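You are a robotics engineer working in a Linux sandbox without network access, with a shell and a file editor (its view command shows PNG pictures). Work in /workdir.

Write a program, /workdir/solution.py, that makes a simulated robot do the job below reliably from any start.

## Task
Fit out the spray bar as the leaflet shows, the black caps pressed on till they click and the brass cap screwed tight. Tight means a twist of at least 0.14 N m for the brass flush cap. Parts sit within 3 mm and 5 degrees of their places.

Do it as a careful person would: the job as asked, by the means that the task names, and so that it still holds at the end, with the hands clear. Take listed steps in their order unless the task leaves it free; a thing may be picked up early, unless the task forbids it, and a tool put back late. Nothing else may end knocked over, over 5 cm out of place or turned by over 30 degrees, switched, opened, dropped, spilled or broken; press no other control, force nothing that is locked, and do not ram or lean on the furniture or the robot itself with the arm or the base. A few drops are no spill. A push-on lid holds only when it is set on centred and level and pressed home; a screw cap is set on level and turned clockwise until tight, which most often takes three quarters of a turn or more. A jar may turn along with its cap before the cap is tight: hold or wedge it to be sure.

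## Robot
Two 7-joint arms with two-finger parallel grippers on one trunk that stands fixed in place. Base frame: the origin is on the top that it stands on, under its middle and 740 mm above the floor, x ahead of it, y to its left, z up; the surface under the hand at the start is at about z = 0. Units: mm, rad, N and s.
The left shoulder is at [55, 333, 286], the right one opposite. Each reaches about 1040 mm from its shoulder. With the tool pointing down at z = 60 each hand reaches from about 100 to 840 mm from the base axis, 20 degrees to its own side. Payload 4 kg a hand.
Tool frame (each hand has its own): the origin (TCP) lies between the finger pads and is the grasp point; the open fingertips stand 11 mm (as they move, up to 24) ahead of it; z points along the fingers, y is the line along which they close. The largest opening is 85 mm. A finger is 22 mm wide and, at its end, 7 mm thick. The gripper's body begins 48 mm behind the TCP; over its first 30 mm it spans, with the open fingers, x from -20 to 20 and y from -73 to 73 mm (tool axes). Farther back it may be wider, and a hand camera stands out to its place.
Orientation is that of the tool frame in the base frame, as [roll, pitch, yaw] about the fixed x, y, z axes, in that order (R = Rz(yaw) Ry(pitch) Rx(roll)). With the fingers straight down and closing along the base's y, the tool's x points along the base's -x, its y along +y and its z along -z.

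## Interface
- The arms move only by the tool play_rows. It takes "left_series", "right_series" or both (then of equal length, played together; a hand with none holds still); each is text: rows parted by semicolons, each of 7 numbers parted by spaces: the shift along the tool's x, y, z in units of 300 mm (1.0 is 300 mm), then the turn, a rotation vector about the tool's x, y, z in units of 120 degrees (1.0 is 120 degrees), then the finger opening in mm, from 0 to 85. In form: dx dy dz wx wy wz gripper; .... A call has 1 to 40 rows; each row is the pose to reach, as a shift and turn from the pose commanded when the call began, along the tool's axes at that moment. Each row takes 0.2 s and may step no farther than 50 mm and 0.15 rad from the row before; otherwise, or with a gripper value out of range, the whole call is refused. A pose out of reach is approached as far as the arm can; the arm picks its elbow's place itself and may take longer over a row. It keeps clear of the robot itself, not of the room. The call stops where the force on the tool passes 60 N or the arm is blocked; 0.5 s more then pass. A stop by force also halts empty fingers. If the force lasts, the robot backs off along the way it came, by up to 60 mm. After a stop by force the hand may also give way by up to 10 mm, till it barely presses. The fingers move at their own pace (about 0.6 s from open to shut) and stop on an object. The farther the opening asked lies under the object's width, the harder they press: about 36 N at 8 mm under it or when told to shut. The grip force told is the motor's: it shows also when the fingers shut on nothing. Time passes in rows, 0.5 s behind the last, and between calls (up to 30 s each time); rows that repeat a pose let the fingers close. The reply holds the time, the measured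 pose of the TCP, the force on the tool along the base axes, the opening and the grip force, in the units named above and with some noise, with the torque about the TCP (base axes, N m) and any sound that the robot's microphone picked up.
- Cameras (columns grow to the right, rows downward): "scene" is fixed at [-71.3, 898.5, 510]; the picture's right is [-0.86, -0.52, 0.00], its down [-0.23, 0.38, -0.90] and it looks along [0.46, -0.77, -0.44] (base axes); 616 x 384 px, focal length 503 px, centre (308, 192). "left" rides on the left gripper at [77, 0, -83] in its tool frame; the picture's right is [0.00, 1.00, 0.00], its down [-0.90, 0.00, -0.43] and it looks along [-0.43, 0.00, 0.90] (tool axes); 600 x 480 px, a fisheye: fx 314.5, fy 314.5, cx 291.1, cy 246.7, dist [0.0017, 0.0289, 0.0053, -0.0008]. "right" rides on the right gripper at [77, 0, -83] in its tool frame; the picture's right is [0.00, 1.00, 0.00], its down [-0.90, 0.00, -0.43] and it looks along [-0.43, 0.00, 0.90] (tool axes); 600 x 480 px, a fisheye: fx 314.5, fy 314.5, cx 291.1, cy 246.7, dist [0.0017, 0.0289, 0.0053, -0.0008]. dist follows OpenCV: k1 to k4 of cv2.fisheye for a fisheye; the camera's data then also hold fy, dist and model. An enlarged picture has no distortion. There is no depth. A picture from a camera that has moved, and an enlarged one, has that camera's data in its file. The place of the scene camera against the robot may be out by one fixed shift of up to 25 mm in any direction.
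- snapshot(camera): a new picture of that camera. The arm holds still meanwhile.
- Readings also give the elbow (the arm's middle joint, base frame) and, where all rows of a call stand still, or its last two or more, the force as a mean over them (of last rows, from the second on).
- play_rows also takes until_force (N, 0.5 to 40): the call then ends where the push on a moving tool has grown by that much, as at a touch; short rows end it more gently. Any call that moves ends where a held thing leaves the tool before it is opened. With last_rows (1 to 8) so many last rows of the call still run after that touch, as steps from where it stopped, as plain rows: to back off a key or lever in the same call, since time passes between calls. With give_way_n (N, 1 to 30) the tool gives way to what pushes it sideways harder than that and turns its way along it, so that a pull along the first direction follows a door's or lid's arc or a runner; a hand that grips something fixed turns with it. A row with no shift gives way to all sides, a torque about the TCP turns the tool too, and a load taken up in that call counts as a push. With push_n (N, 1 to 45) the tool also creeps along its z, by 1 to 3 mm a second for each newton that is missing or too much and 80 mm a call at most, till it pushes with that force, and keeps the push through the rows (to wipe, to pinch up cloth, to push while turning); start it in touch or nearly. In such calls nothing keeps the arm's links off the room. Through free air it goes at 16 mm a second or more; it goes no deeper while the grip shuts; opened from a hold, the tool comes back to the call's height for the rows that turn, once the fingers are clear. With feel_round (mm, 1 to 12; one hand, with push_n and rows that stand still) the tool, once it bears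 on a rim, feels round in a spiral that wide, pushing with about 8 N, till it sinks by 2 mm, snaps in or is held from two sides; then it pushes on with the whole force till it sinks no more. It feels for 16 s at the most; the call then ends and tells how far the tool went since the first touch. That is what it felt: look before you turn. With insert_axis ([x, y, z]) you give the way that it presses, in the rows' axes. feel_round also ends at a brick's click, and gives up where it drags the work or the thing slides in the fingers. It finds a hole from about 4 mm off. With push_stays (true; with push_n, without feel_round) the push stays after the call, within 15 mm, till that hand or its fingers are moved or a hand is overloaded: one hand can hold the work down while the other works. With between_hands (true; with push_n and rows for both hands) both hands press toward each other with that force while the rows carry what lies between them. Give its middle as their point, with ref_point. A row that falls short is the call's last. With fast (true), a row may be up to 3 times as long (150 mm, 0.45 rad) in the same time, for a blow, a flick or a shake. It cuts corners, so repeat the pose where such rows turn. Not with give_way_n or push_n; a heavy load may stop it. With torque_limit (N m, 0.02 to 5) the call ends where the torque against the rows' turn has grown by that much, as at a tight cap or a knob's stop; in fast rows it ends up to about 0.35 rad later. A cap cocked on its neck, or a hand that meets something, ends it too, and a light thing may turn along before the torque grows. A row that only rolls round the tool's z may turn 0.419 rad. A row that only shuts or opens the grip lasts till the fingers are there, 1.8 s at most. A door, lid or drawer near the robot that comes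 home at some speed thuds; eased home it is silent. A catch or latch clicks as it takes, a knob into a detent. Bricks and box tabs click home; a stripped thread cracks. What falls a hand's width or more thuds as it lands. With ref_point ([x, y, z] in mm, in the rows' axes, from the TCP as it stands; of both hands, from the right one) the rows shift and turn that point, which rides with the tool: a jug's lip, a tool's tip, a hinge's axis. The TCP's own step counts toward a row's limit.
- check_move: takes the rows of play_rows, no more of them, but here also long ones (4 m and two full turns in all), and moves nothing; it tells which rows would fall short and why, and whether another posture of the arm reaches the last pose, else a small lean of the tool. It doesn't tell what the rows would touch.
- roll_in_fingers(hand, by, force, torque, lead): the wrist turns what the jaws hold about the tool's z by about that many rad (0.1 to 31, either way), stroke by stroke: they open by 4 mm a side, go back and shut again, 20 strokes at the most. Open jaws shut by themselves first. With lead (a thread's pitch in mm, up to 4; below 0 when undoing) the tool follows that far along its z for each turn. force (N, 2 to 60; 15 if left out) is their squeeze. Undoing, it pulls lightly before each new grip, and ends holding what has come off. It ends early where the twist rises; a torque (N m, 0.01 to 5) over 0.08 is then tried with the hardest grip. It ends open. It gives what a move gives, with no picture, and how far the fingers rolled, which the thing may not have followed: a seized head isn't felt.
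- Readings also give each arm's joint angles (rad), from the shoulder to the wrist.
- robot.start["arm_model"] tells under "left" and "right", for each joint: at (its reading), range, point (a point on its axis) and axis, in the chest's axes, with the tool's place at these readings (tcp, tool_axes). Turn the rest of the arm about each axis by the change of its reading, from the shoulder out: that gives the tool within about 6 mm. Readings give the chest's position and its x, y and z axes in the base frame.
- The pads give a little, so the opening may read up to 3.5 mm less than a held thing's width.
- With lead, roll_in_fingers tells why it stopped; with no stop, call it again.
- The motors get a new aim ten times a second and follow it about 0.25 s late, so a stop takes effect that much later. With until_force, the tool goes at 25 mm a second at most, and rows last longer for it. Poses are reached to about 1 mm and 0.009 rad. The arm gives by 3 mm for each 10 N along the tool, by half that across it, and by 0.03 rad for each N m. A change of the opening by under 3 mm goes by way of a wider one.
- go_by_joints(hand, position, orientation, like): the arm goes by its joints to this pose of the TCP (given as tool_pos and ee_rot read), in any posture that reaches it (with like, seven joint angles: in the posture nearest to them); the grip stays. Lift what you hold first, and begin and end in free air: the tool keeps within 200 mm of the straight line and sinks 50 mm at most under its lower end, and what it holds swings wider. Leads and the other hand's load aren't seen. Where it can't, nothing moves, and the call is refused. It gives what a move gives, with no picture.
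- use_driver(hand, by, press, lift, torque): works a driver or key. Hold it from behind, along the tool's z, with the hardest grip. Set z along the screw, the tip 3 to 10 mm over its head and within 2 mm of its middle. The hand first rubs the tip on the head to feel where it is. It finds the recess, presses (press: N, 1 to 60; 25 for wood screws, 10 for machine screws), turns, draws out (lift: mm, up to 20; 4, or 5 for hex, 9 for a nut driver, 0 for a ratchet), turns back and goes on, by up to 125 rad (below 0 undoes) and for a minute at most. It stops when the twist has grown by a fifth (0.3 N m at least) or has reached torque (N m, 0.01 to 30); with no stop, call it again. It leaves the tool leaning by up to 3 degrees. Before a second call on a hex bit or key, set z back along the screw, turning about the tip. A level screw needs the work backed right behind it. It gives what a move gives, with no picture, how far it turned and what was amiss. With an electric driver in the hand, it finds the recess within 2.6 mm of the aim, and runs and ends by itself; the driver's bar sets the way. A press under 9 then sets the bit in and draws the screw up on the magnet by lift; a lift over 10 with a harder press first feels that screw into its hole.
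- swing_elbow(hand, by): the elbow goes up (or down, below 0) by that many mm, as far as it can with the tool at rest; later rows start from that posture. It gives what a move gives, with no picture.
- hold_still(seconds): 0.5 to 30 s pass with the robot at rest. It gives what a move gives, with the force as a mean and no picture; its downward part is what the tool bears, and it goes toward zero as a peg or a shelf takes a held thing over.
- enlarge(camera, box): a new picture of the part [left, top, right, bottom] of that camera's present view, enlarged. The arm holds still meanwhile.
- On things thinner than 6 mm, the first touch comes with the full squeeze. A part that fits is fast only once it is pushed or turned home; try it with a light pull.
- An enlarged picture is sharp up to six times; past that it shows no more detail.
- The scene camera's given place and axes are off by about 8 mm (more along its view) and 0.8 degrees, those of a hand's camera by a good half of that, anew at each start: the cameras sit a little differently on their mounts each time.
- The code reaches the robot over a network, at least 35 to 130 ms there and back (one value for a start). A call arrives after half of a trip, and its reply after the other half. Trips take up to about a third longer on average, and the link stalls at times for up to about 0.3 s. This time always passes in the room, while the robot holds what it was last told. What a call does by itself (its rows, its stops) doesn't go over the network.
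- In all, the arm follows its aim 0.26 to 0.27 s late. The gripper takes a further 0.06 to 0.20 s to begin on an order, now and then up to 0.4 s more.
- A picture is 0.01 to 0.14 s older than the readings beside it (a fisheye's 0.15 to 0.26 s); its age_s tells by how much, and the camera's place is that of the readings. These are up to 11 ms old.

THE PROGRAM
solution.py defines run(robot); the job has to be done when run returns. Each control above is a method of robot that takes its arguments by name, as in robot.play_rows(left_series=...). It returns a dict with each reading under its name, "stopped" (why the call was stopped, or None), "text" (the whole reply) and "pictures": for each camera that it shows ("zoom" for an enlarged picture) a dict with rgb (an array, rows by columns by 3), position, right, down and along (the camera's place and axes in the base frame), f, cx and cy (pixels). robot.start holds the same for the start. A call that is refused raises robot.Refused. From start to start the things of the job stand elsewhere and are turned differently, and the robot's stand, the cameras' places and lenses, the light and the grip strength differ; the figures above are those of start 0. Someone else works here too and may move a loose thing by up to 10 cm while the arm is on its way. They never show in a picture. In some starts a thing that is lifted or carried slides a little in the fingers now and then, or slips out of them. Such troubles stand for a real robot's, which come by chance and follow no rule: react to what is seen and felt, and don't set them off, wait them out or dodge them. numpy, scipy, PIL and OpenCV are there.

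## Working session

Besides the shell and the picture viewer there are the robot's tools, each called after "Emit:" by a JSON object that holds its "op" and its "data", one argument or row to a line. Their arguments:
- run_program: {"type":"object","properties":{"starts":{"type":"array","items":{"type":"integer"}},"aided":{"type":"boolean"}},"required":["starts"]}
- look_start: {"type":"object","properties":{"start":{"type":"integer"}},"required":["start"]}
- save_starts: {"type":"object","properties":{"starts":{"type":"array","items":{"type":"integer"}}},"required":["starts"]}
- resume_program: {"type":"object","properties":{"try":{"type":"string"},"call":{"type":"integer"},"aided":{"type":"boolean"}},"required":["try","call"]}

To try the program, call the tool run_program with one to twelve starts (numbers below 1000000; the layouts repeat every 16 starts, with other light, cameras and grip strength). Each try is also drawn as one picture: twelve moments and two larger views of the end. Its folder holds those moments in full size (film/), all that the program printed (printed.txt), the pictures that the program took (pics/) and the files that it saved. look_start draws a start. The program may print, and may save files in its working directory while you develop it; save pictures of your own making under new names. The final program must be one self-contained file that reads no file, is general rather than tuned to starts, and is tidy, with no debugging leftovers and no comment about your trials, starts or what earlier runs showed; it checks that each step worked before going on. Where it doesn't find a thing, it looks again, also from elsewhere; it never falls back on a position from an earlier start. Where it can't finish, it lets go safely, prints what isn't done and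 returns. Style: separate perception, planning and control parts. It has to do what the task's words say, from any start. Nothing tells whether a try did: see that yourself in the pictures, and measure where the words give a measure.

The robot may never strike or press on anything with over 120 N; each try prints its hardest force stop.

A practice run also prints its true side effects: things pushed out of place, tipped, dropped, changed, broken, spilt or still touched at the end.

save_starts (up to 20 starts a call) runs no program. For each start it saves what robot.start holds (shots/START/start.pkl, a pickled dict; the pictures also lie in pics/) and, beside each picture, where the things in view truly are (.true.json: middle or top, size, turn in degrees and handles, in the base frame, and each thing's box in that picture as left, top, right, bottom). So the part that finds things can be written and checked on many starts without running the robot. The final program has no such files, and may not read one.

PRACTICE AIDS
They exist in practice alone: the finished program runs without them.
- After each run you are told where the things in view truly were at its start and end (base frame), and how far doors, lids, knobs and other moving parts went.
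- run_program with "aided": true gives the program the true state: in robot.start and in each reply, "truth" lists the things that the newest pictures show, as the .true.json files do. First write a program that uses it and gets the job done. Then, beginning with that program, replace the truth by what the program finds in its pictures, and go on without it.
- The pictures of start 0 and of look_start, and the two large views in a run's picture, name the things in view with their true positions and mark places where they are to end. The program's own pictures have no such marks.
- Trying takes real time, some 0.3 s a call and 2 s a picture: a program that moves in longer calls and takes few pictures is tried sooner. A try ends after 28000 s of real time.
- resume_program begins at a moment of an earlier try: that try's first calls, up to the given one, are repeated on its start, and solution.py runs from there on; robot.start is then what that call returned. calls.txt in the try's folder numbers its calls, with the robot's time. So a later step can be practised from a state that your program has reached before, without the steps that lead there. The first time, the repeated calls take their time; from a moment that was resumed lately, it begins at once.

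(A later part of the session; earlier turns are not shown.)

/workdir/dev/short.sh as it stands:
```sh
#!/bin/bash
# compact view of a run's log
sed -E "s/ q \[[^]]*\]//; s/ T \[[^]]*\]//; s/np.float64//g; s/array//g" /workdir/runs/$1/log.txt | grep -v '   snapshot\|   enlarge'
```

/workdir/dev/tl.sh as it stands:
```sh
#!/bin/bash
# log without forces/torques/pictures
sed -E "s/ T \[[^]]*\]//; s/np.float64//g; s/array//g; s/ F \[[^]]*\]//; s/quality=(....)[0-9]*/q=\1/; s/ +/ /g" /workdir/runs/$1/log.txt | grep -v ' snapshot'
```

```bash
cd /workdir/dev && python3 t17.py | cut -c1-260
```

```text
 strainer[381.5 347.9   6.2][-0.71  0.67  0.19] | left [360.4 367.8  32. ][137.   0.   0.] strainer[29.1  0.  25.8][-0.98  0.   -0.19] 19.5 fl 18.4 | [322.6 522.9  31.5][120.   0.   0.] None 4 1.1s
     strainer[337.1 497.7   5.8][-0.49  0.85  0.19] | left [318.5 530.   28.3][120.  30.   0.] strainer[21.   0.  38.2][-0.76  0.   -0.66] 19.5 fl 21.5 | [268.6 260.4  85.2][615. -49.   0.] 0 22 0.1s
 red tip[414.9 -40.6  11.9][ 0.48  0.84 -0.26] | right [421.4 -30.   26.3][320.   0.   0.] red tip[ -1.8 -12.3  14.4][0.17 0.95 0.26] 26.9 fl 0.0 | [ 569.7 -180.2   26.2][180.   0.   0.] None 31 2.9s
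     red tip[ 567.9 -167.9   11.8][ 0.17 -0.95 -0.26] | right [ 571.6 -189.    26.1][-80.  50.   0.] red tip[ 2.8  0.  25.6][-0.82  0.   -0.58] 19.5 fl 2.6 | [324.8 -55.4  84.1][480. -55.   0.] 4 26 0.1s
 red tip[ 480.7 -119.    11.9][ 0.97  0.   -0.26] | right [ 495.7 -119.    26. ][180.   0.   0.] red tip[-15.    0.   14.1][0.97 0.   0.26] 19.5 fl 4.2 | [ 570.  -182.7   25.9][90. -0.  0.] None 17 8.8s
     red tip[ 570.  -167.7   11.8][-0.   -0.97 -0.26] | right [ 570.  -189.1   26.1][-90.  50.   0.] red tip[ 2.8  0.  25.6][-0.82  0.   -0.58] 19.5 fl 2.6 | [296.1 145.3  84.1][360. -55.   0.] 0 24 0.1s
 red tip[ 480.7 -119.    11.9][ 0.97  0.   -0.26] | right [ 495.7 -119.    26. ][180.   0.   0.] red tip[-15.    0.   14.1][0.97 0.   0.26] 19.5 fl 4.2 | [ 570.  -182.7   25.9][90. -0.  0.] None 17 0.5s
     red tip[ 570.  -167.7   11.8][-0.   -0.97 -0.26] | right [ 570.  -189.1   26.1][-90.  50.   0.] red tip[ 2.8  0.  25.6][-0.82  0.   -0.58] 19.5 fl 2.6 | [324.8 -55.4  84.1][480. -55.   0.] 4 25 0.1s
 red tip[ 486.9 -129.7   11.9][ 0.48  0.84 -0.26] | right [ 494.3 -116.7   26. ][60.  0.  0.] red tip[15.   0.  14.1][-0.97  0.    0.26] 19.5 fl 4.2 | [ 391.3 -327.7   25.9][60.  0.  0.] None 6 9.2s
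     red tip[ 383.8 -340.7   11.8][ 0.48  0.84 -0.26] | left [ 394.6 -322.1   26.1][60. 50.  0.] red tip[ 2.8  0.  25.6][-0.82  0.   -0.58] 19.5 fl 2.6 | [319.4 163.3  84.1][615. -55.   0.] 0 32 0.2s
 red tip[ 486.9 -129.7   11.9][ 0.48  0.84 -0.26] | right [ 494.3 -116.7   26. ][60.  0.  0.] red tip[15.   0.  14.1][-0.97  0.    0.26] 19.5 fl 4.2 | [ 570.  -417.3   25.9][90.  0.  0.] None 7 3.3s
     red tip[ 570.  -432.3   11.8][ 0.    0.97 -0.26] | right [ 570.  -410.9   26.1][90. 50.  0.] red tip[ 2.8  0.  25.6][-0.82  0.   -0.58] 19.5 fl 2.6 | [324.8 -55.4  84.1][480. -55.   0.] 4 15 0.0s
 red tip[ 499.2 -129.6   11.9][-0.49  0.83 -0.26] | right [ 489.6 -113.1   27.7][120.  40.   0.] red tip[ 4.5  0.  24.4][-0.91  0.   -0.42] 19.5 fl 0.7 | [ 570.  -186.8   27.6][270.  40.   0.] None 42 8.1s
     red tip[ 570.  -167.7   11.8][-0.   -0.97 -0.26] | right [ 570.  -189.1   26.1][-90.  50.   0.] red tip[ 2.8  0.  25.6][-0.82  0.   -0.58] 19.5 fl 2.6 | [296.1 145.3  84.1][360. -55.   0.] 0 24 0.1s
 red tip[ 499.2 -129.6   11.9][-0.49  0.83 -0.26] | right [ 489.6 -113.1   27.7][120.  40.   0.] red tip[ 4.5  0.  24.4][-0.91  0.   -0.42] 19.5 fl 0.7 | [ 570.  -186.8   27.6][270.  40.   0.] None 42 1.9s
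     red tip[ 570.  -167.7   11.8][-0.   -0.97 -0.26] | right [ 570.  -189.1   26.1][-90.  50.   0.] red tip[ 2.8  0.  25.6][-0.82  0.   -0.58] 19.5 fl 2.6 | [324.8 -55.4  84.1][480. -55.   0.] 4 25 0.1s
 red tip[ 505.3 -118.9   11.9][-0.97 -0.01 -0.26] | right [ 487.5 -119.    28. ][  0. -10.   0.] red tip[-14.7   0.   19. ][1.   0.   0.08] 19.5 fl 3.8 | [ 570.  -185.5   27.9][ 90. -10.   0.] None 37 9.2s
     red tip[ 570.  -167.7   11.8][-0.   -0.97 -0.26] | right [ 570.  -189.1   26.1][-90.  50.   0.] red tip[ 2.8  0.  25.6][-0.82  0.   -0.58] 19.5 fl 2.6 | [296.1 145.3  84.1][360. -55.   0.] 0 24 0.2s
 red tip[ 505.3 -118.9   11.9][-0.97 -0.01 -0.26] | right [ 487.5 -119.    28. ][  0. -10.   0.] red tip[-14.7   0.   19. ][1.   0.   0.08] 19.5 fl 3.8 | [ 570.  -185.5   27.9][ 90. -10.   0.] None 37 2.8s
     red tip[ 570.  -167.7   11.8][-0.   -0.97 -0.26] | right [ 570.  -189.1   26.1][-90.  50.   0.] red tip[ 2.8  0.  25.6][-0.82  0.   -0.58] 19.5 fl 2.6 | [324.8 -55.4  84.1][480. -55.   0.] 4 25 0.1s
 red tip[ 499.  -108.3   11.9][-0.47 -0.84 -0.26] | right [ 490.3 -123.8   28. ][-119.   10.    0.] red tip[14.7  0.  19. ][-1.    0.    0.08] 19.5 fl 3.8 | [ 630.  -245.5   27.9][270.  10.   0.] None 11 10.2s
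     red tip[ 630.  -227.7   11.8][-0.   -0.97 -0.26] | right [ 630.  -249.1   26.1][-90.  50.   0.] red tip[ 2.8  0.  25.6][-0.82  0.   -0.58] 19.5 fl 2.6 | [296.1 145.3  84.1][360. -55.   0.] 0 26 0.2s
 red tip[ 499.  -108.3   11.9][-0.47 -0.84 -0.26] | right [ 490.3 -123.8   28. ][-119.   10.    0.] red tip[14.7  0.  19. ][-1.    0.    0.08] 19.5 fl 3.8 | [ 630.  -245.5   27.9][270.  10.   0.] None 11 1.2s
     red tip[ 630.  -227.7   11.8][-0.   -0.97 -0.26] | right [ 630.  -249.1   26.1][-90.  50.   0.] red tip[ 2.8  0.  25.6][-0.82  0.   -0.58] 19.5 fl 2.6 | [324.8 -55.4  84.1][480. -55.   0.] 4 25 0.1s
 red tip[ 486.7 -108.4   11.9][ 0.49 -0.83 -0.26] | right [ 496.5 -124.9   27.7][-59.  40.   0.] red tip[ 4.5  0.  24.4][-0.91  0.   -0.42] 19.5 fl 0.7 | [ 570.  -186.8   27.6][270.  40.   0.] None 5 5.2s
     red tip[ 570.  -167.7   11.8][-0.   -0.97 -0.26] | right [ 570.  -189.1   26.1][-90.  50.   0.] red tip[ 2.8  0.  25.6][-0.82  0.   -0.58] 19.5 fl 2.6 | [296.1 145.3  84.1][360. -55.   0.] 0 24 0.1s
 red tip[ 486.7 -108.4   11.9][ 0.49 -0.83 -0.26] | right [ 496.5 -124.9   27.7][-59.  40.   0.] red tip[ 4.5  0.  24.4][-0.91  0.   -0.42] 19.5 fl 0.7 | [ 570.  -186.8   27.6][270.  40.   0.] None 5 0.4s
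     red tip[ 570.  -167.7   11.8][-0.   -0.97 -0.26] | right [ 570.  -189.1   26.1][-90.  50.   0.] red tip[ 2.8  0.  25.6][-0.82  0.   -0.58] 19.5 fl 2.6 | [324.8 -55.4  84.1][480. -55.   0.] 4 25 0.1s
```

Emit:
{"op": "run_program", "data": {
  "starts": [0,2,3,4,5,8]
}}

```text
start 0: the program ran to its end; ended at 657 s after 505 calls; force stops 0; side effects: none; picture: runs/017_start0/film.png
truly, at the start (base frame, mm): nozzle strainer middle [532.0, 480.0, 15.0], turned -9.0 degrees; red nozzle tip middle [490.0, -219.0, 13.0], turned 134.0 degrees; nozzle strainer middle [389.0, 186.0, 15.0], turned 126.0 degrees; blue nozzle tip middle [222.0, -199.0, 13.0], turned -164.0 degrees; nozzle strainer middle [472.0, 270.0, 15.0], turned 165.0 degrees; yellow nozzle tip middle [181.0, 162.0, 13.0], turned 44.0 degrees; nozzle strainer middle [524.0, 427.0, 15.0], turned -73.0 degrees; blue nozzle tip middle [493.0, -62.0, 13.0], turned -25.0 degrees; nozzle strainer middle [192.0, 446.0, 15.0], turned -54.0 degrees; red nozzle tip middle [399.0, 14.0, 13.0], turned 171.0 degrees; quick cap middle [455.0, 141.0, 13.0], turned -102.0 degrees; quick cap middle [366.0, 130.0, 13.0], turned -6.0 degrees; quick cap middle [263.0, 141.0, 13.0], turned -171.0 degrees; quick cap middle [435.0, 78.0, 13.0], turned -97.0 degrees; quick cap middle [232.0, 55.0, 13.0], turned -85.0 degrees; brass flush cap middle [252.0, -157.0, 11.0], turned 177.0 degrees
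truly, at the end (base frame, mm): red nozzle tip middle [315.0, 246.0, 79.0], turned -106.0 degrees; blue nozzle tip middle [315.0, 200.0, 79.0], turned 66.0 degrees; yellow nozzle tip middle [315.0, 153.0, 79.0], turned 14.0 degrees; blue nozzle tip middle [315.0, 107.0, 79.0], turned 35.0 degrees; red nozzle tip middle [315.0, 61.0, 79.0], turned 171.0 degrees; quick cap middle [315.0, 245.0, 67.0], turned -103.0 degrees; quick cap middle [315.0, 107.0, 67.0], turned 84.0 degrees; quick cap middle [315.0, 199.0, 67.0], turned -81.0 degrees; quick cap middle [315.0, 153.0, 67.0], turned -97.0 degrees; quick cap middle [315.0, 61.0, 67.0], turned -131.0 degrees; brass flush cap middle [315.0, 15.0, 65.0], turned -179.0 degrees; strainer holder middle [435.0, 430.0, 12.0], turned -90.0 degrees
Trying again: the right hand did not get there: out of reach
The spray bar is fitted out; the brass cap took a twist of 0.21 N m.
sim 657 s, real 629 s, cpu 72 s, calls 505

start 2: the program ran to its end; ended at 671 s after 514 calls; force stops 0; side effects: none; picture: runs/017_start2/film.png
truly, at the start (base frame, mm): nozzle strainer middle [628.0, 319.0, 15.0], turned -137.0 degrees; red nozzle tip middle [531.0, -347.0, 13.0], turned 3.0 degrees; nozzle strainer middle [425.0, -53.0, 15.0], turned 102.0 degrees; blue nozzle tip middle [274.0, -433.0, 13.0], turned 65.0 degrees; nozzle strainer middle [101.0, 220.0, 15.0], turned -108.0 degrees; yellow nozzle tip middle [136.0, -151.0, 13.0], turned 157.0 degrees; nozzle strainer middle [265.0, 213.0, 15.0], turned 123.0 degrees; blue nozzle tip middle [407.0, -134.0, 13.0], turned -137.0 degrees; nozzle strainer middle [282.0, 30.0, 15.0], turned 55.0 degrees; red nozzle tip middle [541.0, -244.0, 13.0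], turned 146.0 degrees; quick cap middle [122.0, 111.0, 13.0], turned -24.0 degrees; quick cap middle [326.0, 444.0, 13.0], turned -170.0 degrees; quick cap middle [180.0, 262.0, 13.0], turned -165.0 degrees; quick cap middle [224.0, -57.0, 13.0], turned 38.0 degrees; quick cap middle [321.0, -206.0, 13.0], turned 109.0 degrees; brass flush cap middle [299.0, -344.0, 11.0], turned -140.0 degrees
truly, at the end (base frame, mm): red nozzle tip middle [315.0, 96.0, 79.0], turned 3.0 degrees; blue nozzle tip middle [315.0, 49.0, 79.0], turned 50.0 degrees; yellow nozzle tip middle [315.0, 4.0, 79.0], turned 152.0 degrees; blue nozzle tip middle [315.0, -43.0, 79.0], turned -137.0 degrees; red nozzle tip middle [315.0, -88.0, 79.0], turned 161.0 degrees; quick cap middle [315.0, 49.0, 67.0], turned -64.0 degrees; quick cap middle [315.0, 3.0, 67.0], turned -169.0 degrees; quick cap middle [315.0, 95.0, 67.0], turned 174.0 degrees; quick cap middle [315.0, -43.0, 67.0], turned 23.0 degrees; quick cap middle [315.0, -89.0, 67.0], turned 109.0 degrees; brass flush cap middle [315.0, -135.0, 65.0], turned -95.0 degrees; nozzle holder middle [435.0, -320.0, 8.0], turned -90.0 degrees; strainer holder middle [435.0, 280.0, 12.0], turned -90.0 degrees
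Trying again: the right hand did not get there: out of reach
The spray bar is fitted out; the brass cap took a twist of 0.21 N m.
sim 671 s, real 628 s, cpu 79 s, calls 514

start 3: the program ran to its end; ended at 650 s after 503 calls; force stops 0; side effects: none; picture: runs/017_start3/film.png
truly, at the start (base frame, mm): nozzle strainer middle [558.0, 437.0, 15.0], turned 157.0 degrees; red nozzle tip middle [324.0, -166.0, 13.0], turned -112.0 degrees; nozzle strainer middle [330.0, 447.0, 15.0], turned -102.0 degrees; blue nozzle tip middle [246.0, -41.0, 13.0], turned -119.0 degrees; nozzle strainer middle [383.0, 213.0, 15.0], turned 155.0 degrees; yellow nozzle tip middle [343.0, -10.0, 13.0], turned -152.0 degrees; nozzle strainer middle [453.0, 199.0, 15.0], turned 28.0 degrees; blue nozzle tip middle [506.0, -90.0, 13.0], turned -92.0 degrees; nozzle strainer middle [413.0, 284.0, 15.0], turned 147.0 degrees; red nozzle tip middle [289.0, -58.0, 13.0], turned -7.0 degrees; quick cap middle [418.0, 104.0, 13.0], turned 112.0 degrees; quick cap middle [192.0, 336.0, 13.0], turned 36.0 degrees; quick cap middle [280.0, 375.0, 13.0], turned 17.0 degrees; quick cap middle [266.0, 199.0, 13.0], turned 119.0 degrees; quick cap middle [118.0, -73.0, 13.0], turned -57.0 degrees; brass flush cap middle [332.0, -300.0, 11.0], turned -162.0 degrees
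truly, at the end (base frame, mm): red nozzle tip middle [315.0, 296.0, 79.0], turned -112.0 degrees; blue nozzle tip middle [315.0, 157.0, 79.0], turned -140.0 degrees; yellow nozzle tip middle [315.0, 202.0, 79.0], turned -151.0 degrees; blue nozzle tip middle [315.0, 249.0, 79.0], turned -92.0 degrees; nozzle strainer middle [315.0, 249.0, 59.0], turned 146.0 degrees; red nozzle tip middle [315.0, 110.0, 79.0], turned -6.0 degrees; quick cap middle [315.0, 111.0, 67.0], turned 108.0 degrees; quick cap middle [315.0, 249.0, 67.0], turned 106.0 degrees; quick cap middle [315.0, 295.0, 67.0], turned -43.0 degrees; quick cap middle [315.0, 203.0, 67.0], turned 29.0 degrees; quick cap middle [315.0, 157.0, 67.0], turned -164.0 degrees; brass flush cap middle [315.0, 65.0, 65.0], turned -176.0 degrees; strainer holder middle [435.0, 480.0, 12.0], turned -90.0 degrees
The spray bar is fitted out; the brass cap took a twist of 0.21 N m.
sim 650 s, real 672 s, cpu 75 s, calls 503

start 4: the program ran to its end; ended at 673 s after 506 calls; force stops 0; side effects: none; picture: runs/017_start4/film.png
truly, at the start (base frame, mm): nozzle strainer middle [309.0, 405.0, 15.0], turned -131.0 degrees; red nozzle tip middle [263.0, -217.0, 13.0], turned 54.0 degrees; nozzle strainer middle [136.0, 264.0, 15.0], turned 5.0 degrees; blue nozzle tip middle [524.0, -310.0, 13.0], turned 50.0 degrees; nozzle strainer middle [355.0, 7.0, 15.0], turned 78.0 degrees; yellow nozzle tip middle [414.0, 143.0, 13.0], turned -162.0 degrees; nozzle strainer middle [152.0, 180.0, 15.0], turned -15.0 degrees; blue nozzle tip middle [218.0, -240.0, 13.0], turned 32.0 degrees; nozzle strainer middle [312.0, 323.0, 15.0], turned 104.0 degrees; red nozzle tip middle [427.0, 27.0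, 13.0], turned -23.0 degrees; quick cap middle [281.0, 238.0, 13.0], turned -12.0 degrees; quick cap middle [382.0, 549.0, 13.0], turned 154.0 degrees; quick cap middle [364.0, 126.0, 13.0], turned -109.0 degrees; quick cap middle [146.0, 27.0, 13.0], turned 2.0 degrees; quick cap middle [318.0, -361.0, 13.0], turned 86.0 degrees; brass flush cap middle [281.0, -287.0, 11.0], turned -17.0 degrees
truly, at the end (base frame, mm): red nozzle tip middle [265.0, 145.0, 79.0], turned -102.0 degrees; blue nozzle tip middle [265.0, 100.0, 79.0], turned 49.0 degrees; yellow nozzle tip middle [265.0, 53.0, 79.0], turned -147.0 degrees; blue nozzle tip middle [265.0, 8.0, 79.0], turned 122.0 degrees; red nozzle tip middle [265.0, -39.0, 79.0], turned -23.0 degrees; quick cap middle [265.0, 99.0, 67.0], turned 48.0 degrees; quick cap middle [265.0, 53.0, 67.0], turned 154.0 degrees; quick cap middle [265.0, 145.0, 67.0], turned -109.0 degrees; quick cap middle [265.0, 7.0, 67.0], turned 47.0 degrees; quick cap middle [265.0, -39.0, 67.0], turned 131.0 degrees; brass flush cap middle [265.0, -85.0, 65.0], turned 53.0 degrees; strainer holder middle [385.0, 330.0, 12.0], turned -90.0 degrees; nozzle holder middle [385.0, -270.0, 8.0], turned -90.0 degrees
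Trying again: the right hand did not get there: out of reach
The spray bar is fitted out; the brass cap took a twist of 0.21 N m.
sim 673 s, real 602 s, cpu 74 s, calls 506

start 5: the program ran to its end; ended at 642 s after 530 calls; force stops 0; side effects: none; picture: runs/017_start5/film.png
truly, at the start (base frame, mm): nozzle strainer middle [265.0, 434.0, 15.0], turned -156.0 degrees; red nozzle tip middle [402.0, 106.0, 13.0], turned -118.0 degrees; nozzle strainer middle [197.0, 102.0, 15.0], turned 25.0 degrees; blue nozzle tip middle [115.0, -65.0, 13.0], turned -154.0 degrees; nozzle strainer middle [323.0, 390.0, 15.0], turned -68.0 degrees; yellow nozzle tip middle [556.0, -274.0, 13.0], turned 139.0 degrees; nozzle strainer middle [445.0, 537.0, 15.0], turned -21.0 degrees; blue nozzle tip middle [279.0, -343.0, 13.0], turned -160.0 degrees; nozzle strainer middle [527.0, 326.0, 15.0], turned 124.0 degrees; red nozzle tip middle [531.0, -228.0, 13.0], turned 76.0 degrees; quick cap middle [388.0, 53.0, 13.0], turned -46.0 degrees; quick cap middle [219.0, 38.0, 13.0], turned -134.0 degrees; quick cap middle [233.0, 187.0, 13.0], turned -82.0 degrees; quick cap middle [223.0, -302.0, 13.0], turned -155.0 degrees; quick cap middle [405.0, -10.0, 13.0], turned -59.0 degrees; brass flush cap middle [492.0, -446.0, 11.0], turned -6.0 degrees
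truly, at the end (base frame, mm): red nozzle tip middle [315.0, 144.0, 79.0], turned -119.0 degrees; nozzle strainer middle [315.0, 99.0, 59.0], turned 44.0 degrees; blue nozzle tip middle [315.0, 6.0, 79.0], turned 176.0 degrees; yellow nozzle tip middle [315.0, 52.0, 79.0], turned 83.0 degrees; blue nozzle tip middle [315.0, 100.0, 79.0], turned 124.0 degrees; red nozzle tip middle [315.0, -39.0, 79.0], turned 92.0 degrees; quick cap middle [315.0, 53.0, 67.0], turned 45.0 degrees; quick cap middle [315.0, 7.0, 67.0], turned -134.0 degrees; quick cap middle [315.0, 145.0, 67.0], turned 14.0 degrees; quick cap middle [315.0, -39.0, 67.0], turned -75.0 degrees; quick cap middle [315.0, 99.0, 67.0], turned -7.0 degrees; brass flush cap middle [315.0, -85.0, 65.0], turned -3.0 degrees; strainer holder middle [435.0, 330.0, 12.0], turned -90.0 degrees; nozzle holder middle [435.0, -270.0, 8.0], turned -90.0 degrees
The spray bar is fitted out; the brass cap took a twist of 0.21 N m.
sim 642 s, real 611 s, cpu 87 s, calls 530

start 8: the program ran to its end; ended at 846 s after 563 calls; force stops 0; side effects: none; picture: runs/017_start8/film.png
truly, at the start (base frame, mm): nozzle strainer middle [557.0, 468.0, 15.0], turned 102.0 degrees; red nozzle tip middle [378.0, -419.0, 13.0], turned 29.0 degrees; nozzle strainer middle [551.0, 372.0, 15.0], turned -172.0 degrees; blue nozzle tip middle [346.0, -370.0, 13.0], turned 4.0 degrees; nozzle strainer middle [146.0, 330.0, 15.0], turned -116.0 degrees; yellow nozzle tip middle [266.0, 94.0, 13.0], turned 152.0 degrees; nozzle strainer middle [425.0, -21.0, 15.0], turned -153.0 degrees; blue nozzle tip middle [273.0, -230.0, 13.0], turned 130.0 degrees; nozzle strainer middle [430.0, 73.0, 15.0], turned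 79.0 degrees; red nozzle tip middle [603.0, -145.0, 13.0], turned -82.0 degrees; quick cap middle [192.0, 89.0, 13.0], turned -60.0 degrees; quick cap middle [127.0, 273.0, 13.0], turned -106.0 degrees; quick cap middle [238.0, 187.0, 13.0], turned 91.0 degrees; quick cap middle [357.0, -72.0, 13.0], turned 153.0 degrees; quick cap middle [169.0, -228.0, 13.0], turned -57.0 degrees; brass flush cap middle [184.0, 27.0, 11.0], turned 157.0 degrees
truly, at the end (base frame, mm): nozzle strainer middle [315.0, 150.0, 59.0], turned -7.0 degrees; red nozzle tip middle [315.0, 195.0, 79.0], turned -149.0 degrees; blue nozzle tip middle [315.0, 149.0, 79.0], turned 8.0 degrees; yellow nozzle tip middle [315.0, 103.0, 79.0], turned -119.0 degrees; blue nozzle tip middle [315.0, 57.0, 79.0], turned 145.0 degrees; red nozzle tip middle [315.0, 12.0, 79.0], turned -97.0 degrees; quick cap middle [315.0, 103.0, 67.0], turned -114.0 degrees; quick cap middle [315.0, 149.0, 67.0], turned -135.0 degrees; quick cap middle [315.0, 195.0, 67.0], turned 165.0 degrees; quick cap middle [315.0, 11.0, 67.0], turned 78.0 degrees; quick cap middle [315.0, 57.0, 67.0], turned -51.0 degrees; brass flush cap middle [315.0, -35.0, 65.0], turned 144.0 degrees; strainer holder middle [435.0, 380.0, 12.0], turned -90.0 degrees; nozzle holder middle [435.0, -220.0, 8.0], turned -90.0 degrees
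Trying again: the strainer slipped out of the fingers
The spray bar is fitted out; the brass cap took a twist of 0.21 N m.
sim 846 s, real 819 s, cpu 110 s, calls 563
```

```bash
cd /workdir && for s in 0 2 4; do dev/tl.sh 017_start$s | grep -B7 -A5 '!! Trying' | cut -c1-330; echo; done; dev/tl.sh 017_start8 | grep -B12 -A25 '!! Trying' | cut -c1-300
```

```text
454 t=566.2 play r 8 {'torque_limit': 0.08} [314.9 15.2 84.4] [-139. -0.2 -0. ] w 26.1 18.0 q [ 0.5 0.7 -0.7 1.9 0.6 0.8 -0.8] 
455 t=567.6 play r 1 [314.9 15.1 84.3] [-138.9 -0.3 -0. ] w 34.5 0.0 q [ 0.5 0.7 -0.7 1.9 0.6 0.8 -0.8] 
456 t=570.0 play r 7 [308.4 14.6 84.2] [-41.7 0.2 -0.2] w 35.9 3.4 q [ 0.2 1.2 -1.5 1.9 1.2 1.4 0.4] 
457 t=571.2 play r 1 [311.3 18.1 85. ] [-41.6 0.4 0.6] w 26.3 17.4 q [ 0.2 1.2 -1.5 1.9 1.2 1.4 0.4] 
458 t=573.9 play r 8 {'torque_limit': 0.08} [314.9 15.1 84.4] [-139.2 0.2 0. ] w 26.3 17.4 q [ 0.4 0.7 -0.7 1.9 0.6 0.8 -0.8] 
459 t=575.5 play r 1 [314.9 15. 84.3] [-139.1 0.2 0. ] w 34.8 0.0 q [ 0.5 0.7 -0.7 1.9 0.6 0.8 -0.8] 
460 t=577.9 play r 7 [307.1 15.5 84.9] [-41.5 0.4 -0.1] w 36.0 3.8 q [ 0.2 1.2 -1.5 1.9 1.2 1.4 0.4] 
!! Trying again: the right hand did not get there: out of reach
461 t=579.4 play r 1 [307. 15.6 84.8] [-41.5 0.4 -0. ] w 42.1 0.0 q [ 0.2 1.2 -1.5 1.9 1.2 1.4 0.4] 
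462 t=580.6 play r 3 [303.5 13.3 149.8] [-41.5 0.7 -0.8] w 42.1 0.0 q [ 0.2 1.1 -1.6 1.8 1.1 1.5 0.5] 
463 t=582.0 play r 4 [305.3 15.2 229.9] [-41.4 0.7 -0.9] w 42.1 0.0 q [ 0.2 1. -1.7 1.7 1. 1.6 0.5] 
464 t=585.5 swin r 1 {'by': 200} [305.2 14.9 228.9] [-41.4 0.6 -1. ] w 42.1 0.0 q [ 0.7 0.4 -0.3 1.7 0.1 1.1 1.4] {'right hand out of reach, approached as far as the arm can': 'row 1'}
466 t=589.4 play r 12 [ 368.4 -442.7 381.6] [-89.9 0.1 0.1] w 42.1 0.1 q [-0.1 0. 0.3 1.6 -0. 1.5 1.9] 

451 t=563.3 play r 8 {'torque_limit': 0.08} [ 316.7 -133.1 86.5] [-138.9 0.5 0.2] w 26.5 27.3 q [ 0. 0.6 -0.9 2.2 0.8 0.7 -0.7] 
452 t=564.7 play r 1 [ 316.6 -133.2 86.4] [-138.8 0.2 0.2] w 35.0 0.1 q [ 0. 0.6 -0.9 2.2 0.8 0.7 -0.7] 
453 t=567.0 play r 7 [ 309.7 -136.4 85.9] [-41.8 0.1 -0.6] w 36.2 5.2 q [-0.2 1. -1.5 2.2 1.1 1.2 0.5] 
454 t=568.7 play r 1 [ 312.6 -132.9 86.9] [-41.2 0.2 -0.1] w 26.8 30.8 q [-0.2 1. -1.5 2.2 1.2 1.2 0.5] 
455 t=570.9 play r 8 {'torque_limit': 0.08} [ 315. -134.8 85.6] [-138.8 -0.3 0.1] w 26.6 23.7 q [ 0. 0.6 -0.8 2.2 0.7 0.7 -0.7] 
456 t=572.5 play r 1 [ 315.1 -134.8 85.6] [-138.7 -0.3 0.1] w 34.6 0.0 q [ 0. 0.6 -0.8 2.2 0.7 0.7 -0.7] 
457 t=574.8 play r 7 [ 308.6 -135.3 85. ] [-41.3 0.5 -0.3] w 35.7 4.2 q [-0.2 1. -1.4 2.2 1.1 1.1 0.5] 
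!! Trying again: the right hand did not get there: out of reach
458 t=576.3 play r 1 [ 309. -135. 85.] [-41.2 0.5 -0.2] w 42.0 0.0 q [-0.2 1. -1.4 2.2 1.1 1.1 0.5] 
459 t=577.5 play r 3 [ 304.5 -138.2 149.3] [-41.6 0.6 -1. ] w 42.0 0.0 q [-0.3 0.9 -1.6 2.1 1. 1.3 0.7] 
460 t=578.9 play r 4 [ 305.5 -135.3 231.2] [-41.6 0.6 -1. ] w 42.0 0.1 q [-0.3 0.8 -1.8 2. 0.8 1.4 0.8] 
461 t=581.4 swin r 1 {'by': 200} [ 305.6 -135.2 230.8] [-41.6 0.6 -1.1] w 42.0 0.1 q [-0.2 0.2 -1. 2. 0.2 1.1 1.5] {'right hand out of reach, approached as far as the arm can': 'row 1'}
463 t=584.0 play r 9 [ 368. -444.1 383.6] [-89.7 0. -0.1] w 42.0 0.0 q [-0.8 0.1 -0.5 1.6 0. 1.5 1.9] 

455 t=586.1 play r 8 {'torque_limit': 0.08} [267.2 -82.9 85.9] [-138.7 0.4 0.1] w 26.6 28.7 q [ 0.3 0.6 -0.8 2.2 0.7 0.6 -0.9] 
456 t=587.7 play r 1 [267.3 -83. 85.8] [-138.6 0.4 0.1] w 34.7 0.0 q [ 0.3 0.6 -0.8 2.2 0.7 0.6 -0.9] 
457 t=590.1 play r 7 [259.3 -85.8 85.9] [-41.7 0.2 -0.6] w 35.7 4.0 q [ 0. 1. -1.4 2.2 1.1 1.1 0.3] 
458 t=591.2 play r 1 [262.1 -82.4 86.4] [-41.4 0.1 -0. ] w 27.0 25.9 q [ 0. 1. -1.4 2.2 1.1 1.1 0.3] 
459 t=594.2 play r 8 {'torque_limit': 0.08} [265.7 -84.3 85.6] [-139.3 0. 0.1] w 27.0 24.6 q [ 0.3 0.6 -0.8 2.2 0.7 0.6 -0.9] 
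460 t=595.7 play r 1 [265.7 -84.4 85.5] [-139.2 0. 0.1] w 34.9 0.1 q [ 0.3 0.6 -0.8 2.2 0.7 0.6 -0.9] 
461 t=598.1 play r 7 [258.1 -85.5 85. ] [-41. 0.1 -0.2] w 36.0 5.1 q [ 0. 1. -1.4 2.2 1.1 1.1 0.3] 
!! Trying again: the right hand did not get there: out of reach
462 t=599.6 play r 1 [258.1 -85.6 84.8] [-41. 0.1 -0. ] w 41.6 0.0 q [ 0. 1. -1.4 2.2 1.1 1.1 0.3] 
463 t=600.8 play r 3 [255.2 -87.6 149.5] [-41. 0.5 -1.3] w 41.6 0.1 q [-0.1 0.9 -1.6 2.1 0.9 1.2 0.5] 
464 t=602.3 play r 4 [255.7 -87.2 230.8] [-41. 0.5 -1.3] w 41.6 0.1 q [-0.1 0.8 -1.8 2. 0.8 1.4 0.6] 
465 t=605.0 swin r 1 {'by': 200} [255.5 -87. 230.4] [-41. 0.5 -1.3] w 41.6 0.1 q [ 0.1 0.2 -0.9 2. 0.2 1.1 1.3] {'right hand out of reach, approached as far as the arm can': 'row 1'}
467 t=607.9 play r 10 [ 368.7 -444.9 381.4] [-89.9 -0.1 -0.2] w 41.6 0.1 q [-0.6 0. -0.3 1.6 0. 1.5 1.9] 

 locate Fit(part=strainer[556.9 468.3 0. ][-0. -0. 1.], q=0.94) 0.2s
< plan ('left', Grasp(hand='left', pose=[556.9 468.3 44.1][-90. 0. 0.], held=strainer[ 0. 0. 44.1][ 0. 0. -1.], width=19.5, opening=33.5), Placing(pose=[314.4 149.3 88.4][270. 0. 0.], port=1)) 0.0s
148 t=204.4 play l 4 [560.1 468.7 80.3] [-90.1 0.3 0.4] w 33.3 0.1 q [ 0.1 0.8 0.6 1.6 -0.5 0.9 -0.9] 
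149 enlarge {'camera': 'left', 'box': [220, 190, 349, 319]}
 locate Fit(part=strainer[557.1 468.1 -0. ][-0. -0. 1.], q=0.88) 0.3s
150 t=207.2 play l 8 {'until_force': 5} [555.7 469. 43.3] [-90.1 -0.1 -0.1] w 33.3 0.1 q [ 0. 0.8 0.5 1.6 -0.5 0.8 -0.9] 
151 t=208.3 play l 1 [555.7 469. 43.6] [-90.1 -0.1 -0.1] w 18.8 25.5 q [ 0. 0.8 0.5 1.6 -0.5 0.8 -0.9] 
152 enlarge {'camera': 'left', 'box': [225, 227, 366, 368]}
 fit_held_part q 0.92 shift [-0.38 0.08 0.79] tilt [-0.02 -0.01 0. ] 0.1s
 gauge_held_part excess 1.0 0.1s
153 t=209.7 play l 2 [557.8 468.6 89.1] [-90.1 -0.1 -0.1] w 19.2 16.0 q [ 0.1 0.8 0.6 1.6 -0.5 1. -0.9] 
155 t=212.6 play l 11 [348.3 194.9 113.7] [-90. 0.1 0. ] w 0.2 19.1 q [ 0.9 0.4 0.6 2.2 -0.4 0.6 -1.6] {'stopped': 'row 11: the held thing left the '}
!! Trying again: the strainer slipped out of the fingers
 LETGO left strainer 0 foot-port [33.7 -1.2 70.1] yaw -90 lean 0
156 t=213.9 play l 1 [348.8 195.4 113.7] [-89.9 0. 0. ] w 24.3 0.2 q [ 0.9 0.4 0.6 2.2 -0.4 0.6 -1.6] 
157 t=214.9 play l 2 [347.4 196.4 150.1] [-90. 0. 0.1] w 24.3 0.1 q [ 1. 0.3 0.7 2.2 -0.3 0.8 -1.7] 
158 t=216.6 play l 4 [347.9 194.9 229. ] [-90. 0. 0.1] w 24.3 0.1 q [ 1.1 0.1 0.7 2. -0.1 1. -1.9] 
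160 t=218.3 swin l 1 {'by': 200} [348.1 194.8 229.1] [-89.9 0. 0. ] w 24.3 0.0 q [ 1.1 0.1 0.7 2. -0.1 1. -1.9] {'left hand out of reach, approached as far as the arm can': 'row 1'}
> examine (strainer[494.7 320.9 0. ][0. 0. 1.], 'left')
162 t=220.3 play l 5 [472.4 257.5 154.1] [-109.8 0.1 0.1] w 50.1 0.0 q [ 0.5 0.5 0.5 1.8 -0.3 0.9 -1.1] 
164 enlarge {'camera': 'left', 'box': [236, 49, 354, 167]}
 locate Fit(part=strainer[476.5 314.7 6.2][0.94 0.27 0.19], q=0.87) 0.2s
< plan ('left', Grasp(hand='left', pose=[486.2 323.9 28. ][316. -12. 0.], held=strainer[ 5.1 -13.4 21.2][-0.52 0.85 -0.08], width=(32.12461363996409), opening=(39.12461363996409)), Placing(pose=[544.3 575.1 27.6][240. -12. 0.], port=None)) 11.8s
166 t=238.2 play l 14 [489.5 323. 63.5] [-44. -12. -0.3] w 38.8 0.1 q [ 0.3 0.6 0.5 2.1 -0.9 0.6 -1.5] 
167 enlarge {'camera': 'left', 'box': [217, 181, 358, 322]}
 locate Fit(part=strainer[475.9 314.5 6.2][0.94 0.27 0.19], q=0.89) 0.2s
168 t=241.1 play l 8 {'until_force': 5} [483.2 324.8 27.6] [-43.8 -11.9 0.4] w 38.8 0.2 q [ 0.2 0.7 0.4 2.1 -1. 0.5 -1.3] 
169 t=242.3 play l 1 [483.3 324.7 27.7] [-43.8 -11.9 0.4] w 32.3 25.9 q [ 0.2 0.7 0.4 2.1 -1. 0.5 -1.3] 
170 t=243.4 play l 2 [482.8 322.8 72.9] [-43.8 -12. 0.4] w 32.3 25.6 q [ 0.3 0.6 0.5 2.1 -0.9 0.6 -1.5] 
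> put_down 
172 t=253.2 play l 12 [546.9 578.5 75.5] [-119.9 -12.2 -0.1] w 32.3 26.0 q [-0.4 0.9 0.3 1.2 -0.4 1.3 -0.3] 
173 t=256.4 play l 13 {'until_force': 4} [545.6 577.3 27.6] [-120.4 -12.2 -0. ] w 32.3 25.7 q [-0.4 1. 0.3 1.2 -0.4 1.2 -0.3] 
 LETGO left strainer 0 foot-port [219. 386.5 6.2] yaw -120 lean -12
174 t=257.5 play l 1 [545.4 577. 27.3] [-120.4 -12.2 -0. ] w 45.1 0.1 q [-0.4 1. 0.3 1.2 -0.4 1.2 -0.3] 
175 t=258.8 play l 3 [545.3 577.2 87.1] [-120.4 -11.9 0.1] w 45.1 0.1 q [-0.4 0.9 0.3 1.2 -0.4 1.3 -0.3] 
> examine (strainer[533.3 581.8 6.2][ 0.49 -0.85 0.19], 'left')
177 t=260.6 play l 4 [504.4 507.9 148.3] [-120.2 0. 0. ] w 50.1 0.1 q [-0.1 0.6 0.4 1.6 -0.3 1. -0.4] 
179 enlarge {'camera': 'left', 'box': [239, 52, 361, 173]}
```

```bash
cd /workdir && for r in 017_start0 016_start6 017_start5; do echo $r; dev/short.sh $r >/dev/null; sed -n '/> screw/,/< screw/p' runs/$r/log.txt | grep -v "r 1 \|l 1 " | sed -E "s/ T \[([^]]*)\]/ T[\1]/; s/ +/ /g" | cut -c1-230 | head -16; done; for r in runs/016_* runs/017_*; do echo $r $(sed -n '/> screw/,/< screw/p' $r/log.txt | grep " [rl] 7 " | sed -E "s/.* [rl] 7 +\[ *([^]]*)\].* q \[([^]]*)\].*/\1 | \2;/; s/ +/ /g" | sed -n '2p'); done
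```

```text
017_start0
> screw [314.9 15. 84.7][318. 0. 0.]
418 t=500.5 play r 8 {'torque_limit': 0.08} [314.7 14.9 84.9] [-139.1 0.3 -0. ] F [2.0, 3.6, 0.0] T[0.01, -0.06, 0.0] w 26.3 18.1 q [ 1. 0.6 0.1 1.9 -0.1 0.7 -0.1] 
420 t=504.2 play r 7 [313.5 13.5 84.8] [-41.2 -0.1 -0.4] F [-0.6, 0.3, 0.8] T[0.03, -0.01, 0.0] w 34.9 0.0 q [ 0.3 0.9 -1. 1.9 0.9 1. 0.7] 
422 t=507.4 play r 8 {'torque_limit': 0.08} [315.4 15.4 84.6] [-138.6 -0.1 -0. ] F [3.7, 0.6, 0.7] T[0.01, -0.07, 0.03] w 26.9 17.6 q [ 0.6 0.6 -0.5 1.9 0.4 0.7 -0.6] 
424 t=510.7 play r 7 [313.8 14.5 86.2] [-41.4 -0.2 -0.2] F [0.7, -0.4, 1.0] T[-0.01, -0.01, -0.04] w 35.3 0.0 q [ 0.2 1. -1.3 1.8 1.1 1.2 0.5] 
426 t=514.2 play r 8 {'torque_limit': 0.08} [315.4 15.4 84.9] [-139.5 -0.2 0.1] F [2.2, 1.8, -0.4] T[0.11, 0.05, 0.03] w 26.5 17.4 q [ 0.6 0.7 -0.6 1.9 0.5 0.8 -0.7] 
428 t=517.5 play r 7 [313.6 14.5 86. ] [-41.5 0. 0.2] F [-0.4, -0.9, 0.4] T[0.0, 0.01, -0.04] w 35.2 0.0 q [ 0.2 1.1 -1.4 1.9 1.1 1.3 0.5] 
430 t=520.7 play r 8 {'torque_limit': 0.08} [315.4 15.7 85.4] [-138.9 0.2 -0.1] F [2.5, 1.7, 0.9] T[0.0, 0.01, 0.03] w 26.2 15.8 q [ 0.5 0.7 -0.6 1.9 0.5 0.8 -0.7] 
432 t=524.5 play r 7 [313.1 14.5 84. ] [-41.6 -0.1 -0. ] F [-0.2, -0.1, 0.0] T[0.04, 0.01, 0.02] w 34.9 0.1 q [ 0.2 1.1 -1.4 1.9 1.2 1.3 0.5] 
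434 t=527.9 play r 8 {'torque_limit': 0.08} [315.9 16.1 83.8] [-138.9 0.1 0.2] F [5.1, 1.6, 0.2] T[0.13, -0.01, 0.03] w 26.3 16.7 q [ 0.5 0.7 -0.7 1.9 0.6 0.8 -0.7] 
436 t=531.6 play r 7 [311.3 13.5 85.4] [-41.3 0.2 -0.2] F [0.1, -0.6, -0.7] T[0.02, 0.0, -0.01] w 34.6 0.0 q [ 0.2 1.2 -1.4 1.9 1.2 1.3 0.4] 
438 t=535.1 play r 8 {'torque_limit': 0.08} [316.2 16. 85.5] [-138.7 0.3 0. ] F [7.4, 3.1, -0.2] T[0.17, -0.05, 0.04] w 26.4 17.4 q [ 0.5 0.7 -0.7 1.9 0.6 0.8 -0.7] 
440 t=539.1 play r 7 [310. 13.9 83.7] [-41.3 0. -0.4] F [1.2, 1.3, 1.0] T[0.07, -0.01, -0.01] w 35.4 0.8 q [ 0.2 1.2 -1.4 1.9 1.2 1.4 0.4] 
442 t=543.1 play r 8 {'torque_limit': 0.08} [316.4 16.4 83.8] [-138.9 0.3 0.1] F [13.0, 6.3, -0.1] T[0.14, -0.21, 0.01] w 26.6 16.2 q [ 0.5 0.7 -0.7 1.9 0.6 0.8 -0.8] 
444 t=547.4 play r 7 [309.7 13.9 85.6] [-41.4 0.1 -0.2] F [4.9, 2.5, 1.2] T[0.06, -0.08, -0.02] w 35.7 2.0 q [ 0.2 1.2 -1.5 1.9 1.2 1.4 0.4] 
446 t=550.9 play r 8 {'torque_limit': 0.08} [315.2 15.3 85.8] [-138.9 0.1 -0.1] F [13.6, 4.6, 0.5] T[0.1, -0.23, 0.02] w 26.8 17.4 q [ 0.5 0.7 -0.7 1.9 0.6 0.8 -0.8] 
016_start6
> screw [314.7 -85. 84.7][499. 0. 0.]
442 t=556.1 play l 8 {'torque_limit': 0.08} [315.6 -84.4 83.9] [41. -0.3 -0. ] F [0.7, -0.2, -0.1] T[-0.09, -0.12, -0.02] w 26.7 20.3 q [ 0.9 0.7 -0.2 1.7 0.1 0.8 1.3] 
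444 t=559.2 play l 7 [316.6 -85.1 85. ] [139. 0. 0.1] F [0.1, 0.5, 0.0] T[-0.02, -0.01, 0.02] w 34.9 0.0 q [ 1.6 0.9 1.1 1.7 -0.9 1.1 0.4] 
446 t=562.5 play l 8 {'torque_limit': 0.08} [314.2 -85.8 84.6] [41.2 0. 0. ] F [-1.1, -0.3, 1.0] T[-0.04, 0.01, 0.04] w 26.8 20.3 q [ 1.3 0.7 0.4 1.7 -0.3 0.8 1.7] 
448 t=566.1 play l 7 [315.6 -85.6 84.5] [138.6 0.2 0.3] F [1.2, 0.1, -0.3] T[0.01, 0.03, -0.02] w 35.2 0.0 q [ 1.7 1. 1.2 1.7 -1. 1.2 0.5] 
450 t=569.6 play l 8 {'torque_limit': 0.08} [314.3 -85.6 84.2] [41.2 0.2 -0.2] F [-1.0, -1.9, 0.7] T[-0.01, 0.0, 0.07] w 26.3 20.2 q [ 1.3 0.7 0.4 1.7 -0.4 0.8 1.7] 
452 t=573.2 play l 7 [315.3 -85.5 85. ] [138.7 -0.2 0. ] F [0.5, 0.5, 0.3] T[-0.03, -0.02, 0.02] w 34.7 0.0 q [ 1.7 1. 1.2 1.7 -1. 1.2 0.5] 
454 t=576.7 play l 8 {'torque_limit': 0.08} [314.4 -85.4 83.9] [40.9 -0.1 0.1] F [-1.8, 1.3, 3.4] T[-0.01, 0.06, 0.04] w 26.4 18.8 q [ 1.3 0.7 0.4 1.7 -0.4 0.8 1.7] 
456 t=580.5 play l 7 [315.1 -85.3 84.9] [139.4 -0.2 -0. ] F [-0.1, 0.5, 0.0] T[-0.02, 0.02, -0.03] w 34.8 0.0 q [ 1.7 1. 1.2 1.7 -1. 1.2 0.5] 
458 t=584.0 play l 8 {'torque_limit': 0.08} [315. -84.8 83.8] [41.9 0. 0. ] F [-2.6, -1.2, -0.2] T[-0.05, -0.02, -0.05] w 26.3 17.9 q [ 1.3 0.7 0.4 1.7 -0.4 0.8 1.7] 
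460 t=587.9 play l 7 [314.7 -86.3 85. ] [138.6 0. 0.1] F [0.7, -0.2, -0.1] T[0.01, 0.01, 0.01] w 34.8 0.0 q [ 1.7 1. 1.2 1.7 -1. 1.2 0.5] 
462 t=591.2 play l 8 {'torque_limit': 0.08} [314.5 -85.5 83.4] [40.9 -0.1 0.1] F [0.2, 3.9, 0.3] T[-0.01, -0.16, 0.03] w 26.5 18.7 q [ 1.3 0.7 0.5 1.7 -0.4 0.8 1.7] 
464 t=594.8 play l 7 [315.2 -84.3 85. ] [138.4 0.3 0.1] F [0.5, -0.7, -0.1] T[0.01, -0.02, -0.02] w 34.8 0.1 q [ 1.7 1. 1.3 1.7 -1. 1.2 0.6] 
466 t=598.1 play l 8 {'torque_limit': 0.08} [314.7 -85.1 83.6] [40.9 0. -0.1] F [-2.4, -0.3, 0.4] T[0.02, 0.02, 0.03] w 26.4 18.3 q [ 1.3 0.7 0.5 1.7 -0.4 0.8 1.8] 
468 t=601.7 play l 7 [315.2 -84.5 84.7] [138.3 0.2 0.1] F [0.0, -0.2, -0.3] T[0.02, 0.02, -0.03] w 34.7 0.1 q [ 1.7 1. 1.3 1.7 -1. 1.2 0.6] 
470 t=606.0 play l 8 {'torque_limit': 0.08} [315.2 -84.7 83.2] [41.1 0. -0.2] F [1.6, -2.3, -0.4] T[0.0, -0.01, -0.03] w 26.5 18.4 q [ 1.3 0.7 0.4 1.7 -0.4 0.8 1.7] 
017_start5
> screw [316.1 -85.9 84.7][319. 0. 0.]
464 t=528.4 play r 8 {'torque_limit': 0.08} [314.3 -85.9 85.4] [-138.7 -0.3 -0.3] F [-2.4, -0.8, 1.8] T[0.02, 0.0, 0.02] w 26.9 13.2 q [ 0.8 0.5 0.1 2.1 -0.1 0.6 0.1] 
466 t=531.9 play r 7 [316. -84.9 84.6] [-40.8 -0.1 -0.1] F [0.4, 0.0, -0.5] T[-0.05, -0.01, 0.03] w 35.0 0.1 q [ 0.1 0.8 -1.1 2.1 0.9 0.9 0.8] 
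468 t=535.1 play r 8 {'torque_limit': 0.08} [314.5 -85.6 84.1] [-138.7 -0.2 -0.2] F [-2.3, -0.4, 1.2] T[-0.02, 0.09, 0.0] w 26.7 13.5 q [ 0.3 0.6 -0.6 2.1 0.5 0.6 -0.6] 
470 t=538.3 play r 7 [315.9 -85. 85. ] [-41.2 -0.3 -0.1] F [0.6, 0.3, -0.3] T[0.02, -0.02, 0.0] w 34.5 0.0 q [-0.1 1. -1.4 2.1 1.2 1.2 0.5] 
472 t=541.7 play r 8 {'torque_limit': 0.08} [315. -85. 83.4] [-138.9 -0.4 -0.1] F [-2.1, -0.9, 0.9] T[-0.03, 0.07, 0.02] w 26.4 11.2 q [ 0.2 0.6 -0.7 2.1 0.6 0.7 -0.7] 
474 t=545.1 play r 7 [315.7 -84.6 85.6] [-41.1 -0.1 -0.3] F [0.0, 1.5, -0.2] T[-0.01, 0.02, -0.03] w 35.2 0.1 q [-0.1 1.2 -1.5 2.1 1.2 1.4 0.4] 
476 t=549.3 play r 8 {'torque_limit': 0.08} [315.2 -84.9 83.8] [-138.2 -0.3 -0.2] F [1.0, -0.1, -0.1] T[0.0, 0.02, -0.02] w 26.5 10.2 q [ 0.1 0.7 -0.9 2.1 0.8 0.7 -0.8] 
478 t=553.6 play r 7 [316.2 -85. 86.4] [-41.3 0. -0.1] F [1.1, -0.7, -0.8] T[0.02, 0.08, -0.01] w 34.8 0.0 q [-0.1 1.2 -1.6 2.1 1.3 1.4 0.4] 
480 t=557.0 play r 8 {'torque_limit': 0.08} [314.9 -85.4 84.4] [-139. -0.5 -0.2] F [-3.1, 1.3, -0.2] T[0.03, 0.05, -0.02] w 26.3 9.7 q [ 0.1 0.7 -0.9 2.1 0.8 0.8 -0.8] 
482 t=560.3 play r 7 [315.2 -84.9 85.2] [-40.7 0.1 -0.2] F [0.6, 0.0, 0.8] T[-0.01, 0.0, -0.03] w 34.6 0.0 q [-0.1 1.2 -1.6 2.1 1.3 1.5 0.4] 
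484 t=563.6 play r 8 {'torque_limit': 0.08} [315.4 -84.7 83.4] [-138.1 0.1 -0.1] F [0.9, 0.8, -0.8] T[-0.04, -0.03, -0.01] w 26.3 11.9 q [ 0.2 0.6 -0.8 2.1 0.7 0.7 -0.8] 
486 t=567.2 play r 7 [315.2 -84.9 85.1] [-41. 0. -0.2] F [0.4, 0.7, 0.6] T[-0.01, 0.0, 0.0] w 34.7 0.2 q [-0. 1. -1.4 2.1 1.1 1.2 0.5] 
488 t=570.5 play r 8 {'torque_limit': 0.08} [315.3 -85. 83.3] [-138.8 -0.3 -0.3] F [-1.5, 0.4, 0.2] T[-0.01, 0.05, -0.07] w 26.2 12.0 q [ 0.2 0.6 -0.8 2.1 0.7 0.7 -0.7] 
490 t=573.8 play r 7 [315.1 -86. 84. ] [-40.9 0. -0.2] F [-0.5, 0.1, -0.8] T[0.01, 0.01, -0.02] w 34.8 0.0 q [-0.1 1.2 -1.5 2.1 1.2 1.4 0.4] 
492 t=577.0 play r 8 {'torque_limit': 0.08} [315.3 -84.9 83.4] [-138.7 -0.2 -0.2] F [2.0, 2.5, 0.0] T[0.1, -0.02, 0.01] w 26.3 10.0 q [ 0.1 0.7 -0.9 2.1 0.8 0.7 -0.8] 
runs/016_start10 214.5 15.3 85.7 | 0.4 1. -1.4 2. 1.1 1.2 0.2;
runs/016_start11 266.3 -83.9 84.8 | 0.1 0.8 -1.2 2.2 1. 0.9 0.5;
runs/016_start6 315.6 -85.6 84.5 | 1.7 1. 1.2 1.7 -1. 1.2 0.5;
runs/016_start7 266.5 16.3 84.7 | 0.3 1. -1.3 1.9 1.1 1.2 0.4;
runs/017_start0 313.8 14.5 86.2 | 0.2 1. -1.3 1.8 1.1 1.2 0.5;
runs/017_start2 312.7 -134.6 86.2 | -0.2 1. -1.4 2.2 1.1 1.1 0.6;
runs/017_start3 318.3 67.1 85. | 0.3 1.1 -1.3 1.7 1.1 1.2 0.6;
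runs/017_start4 264.4 -83.9 85.1 | 0.1 0.8 -1.2 2.2 1. 0.9 0.5;
runs/017_start5 315.9 -85. 85. | -0.1 1. -1.4 2.1 1.2 1.2 0.5;
runs/017_start8 313.8 -34.5 84.9 | 0.1 1.1 -1.4 2. 1.2 1.3 0.5;
```

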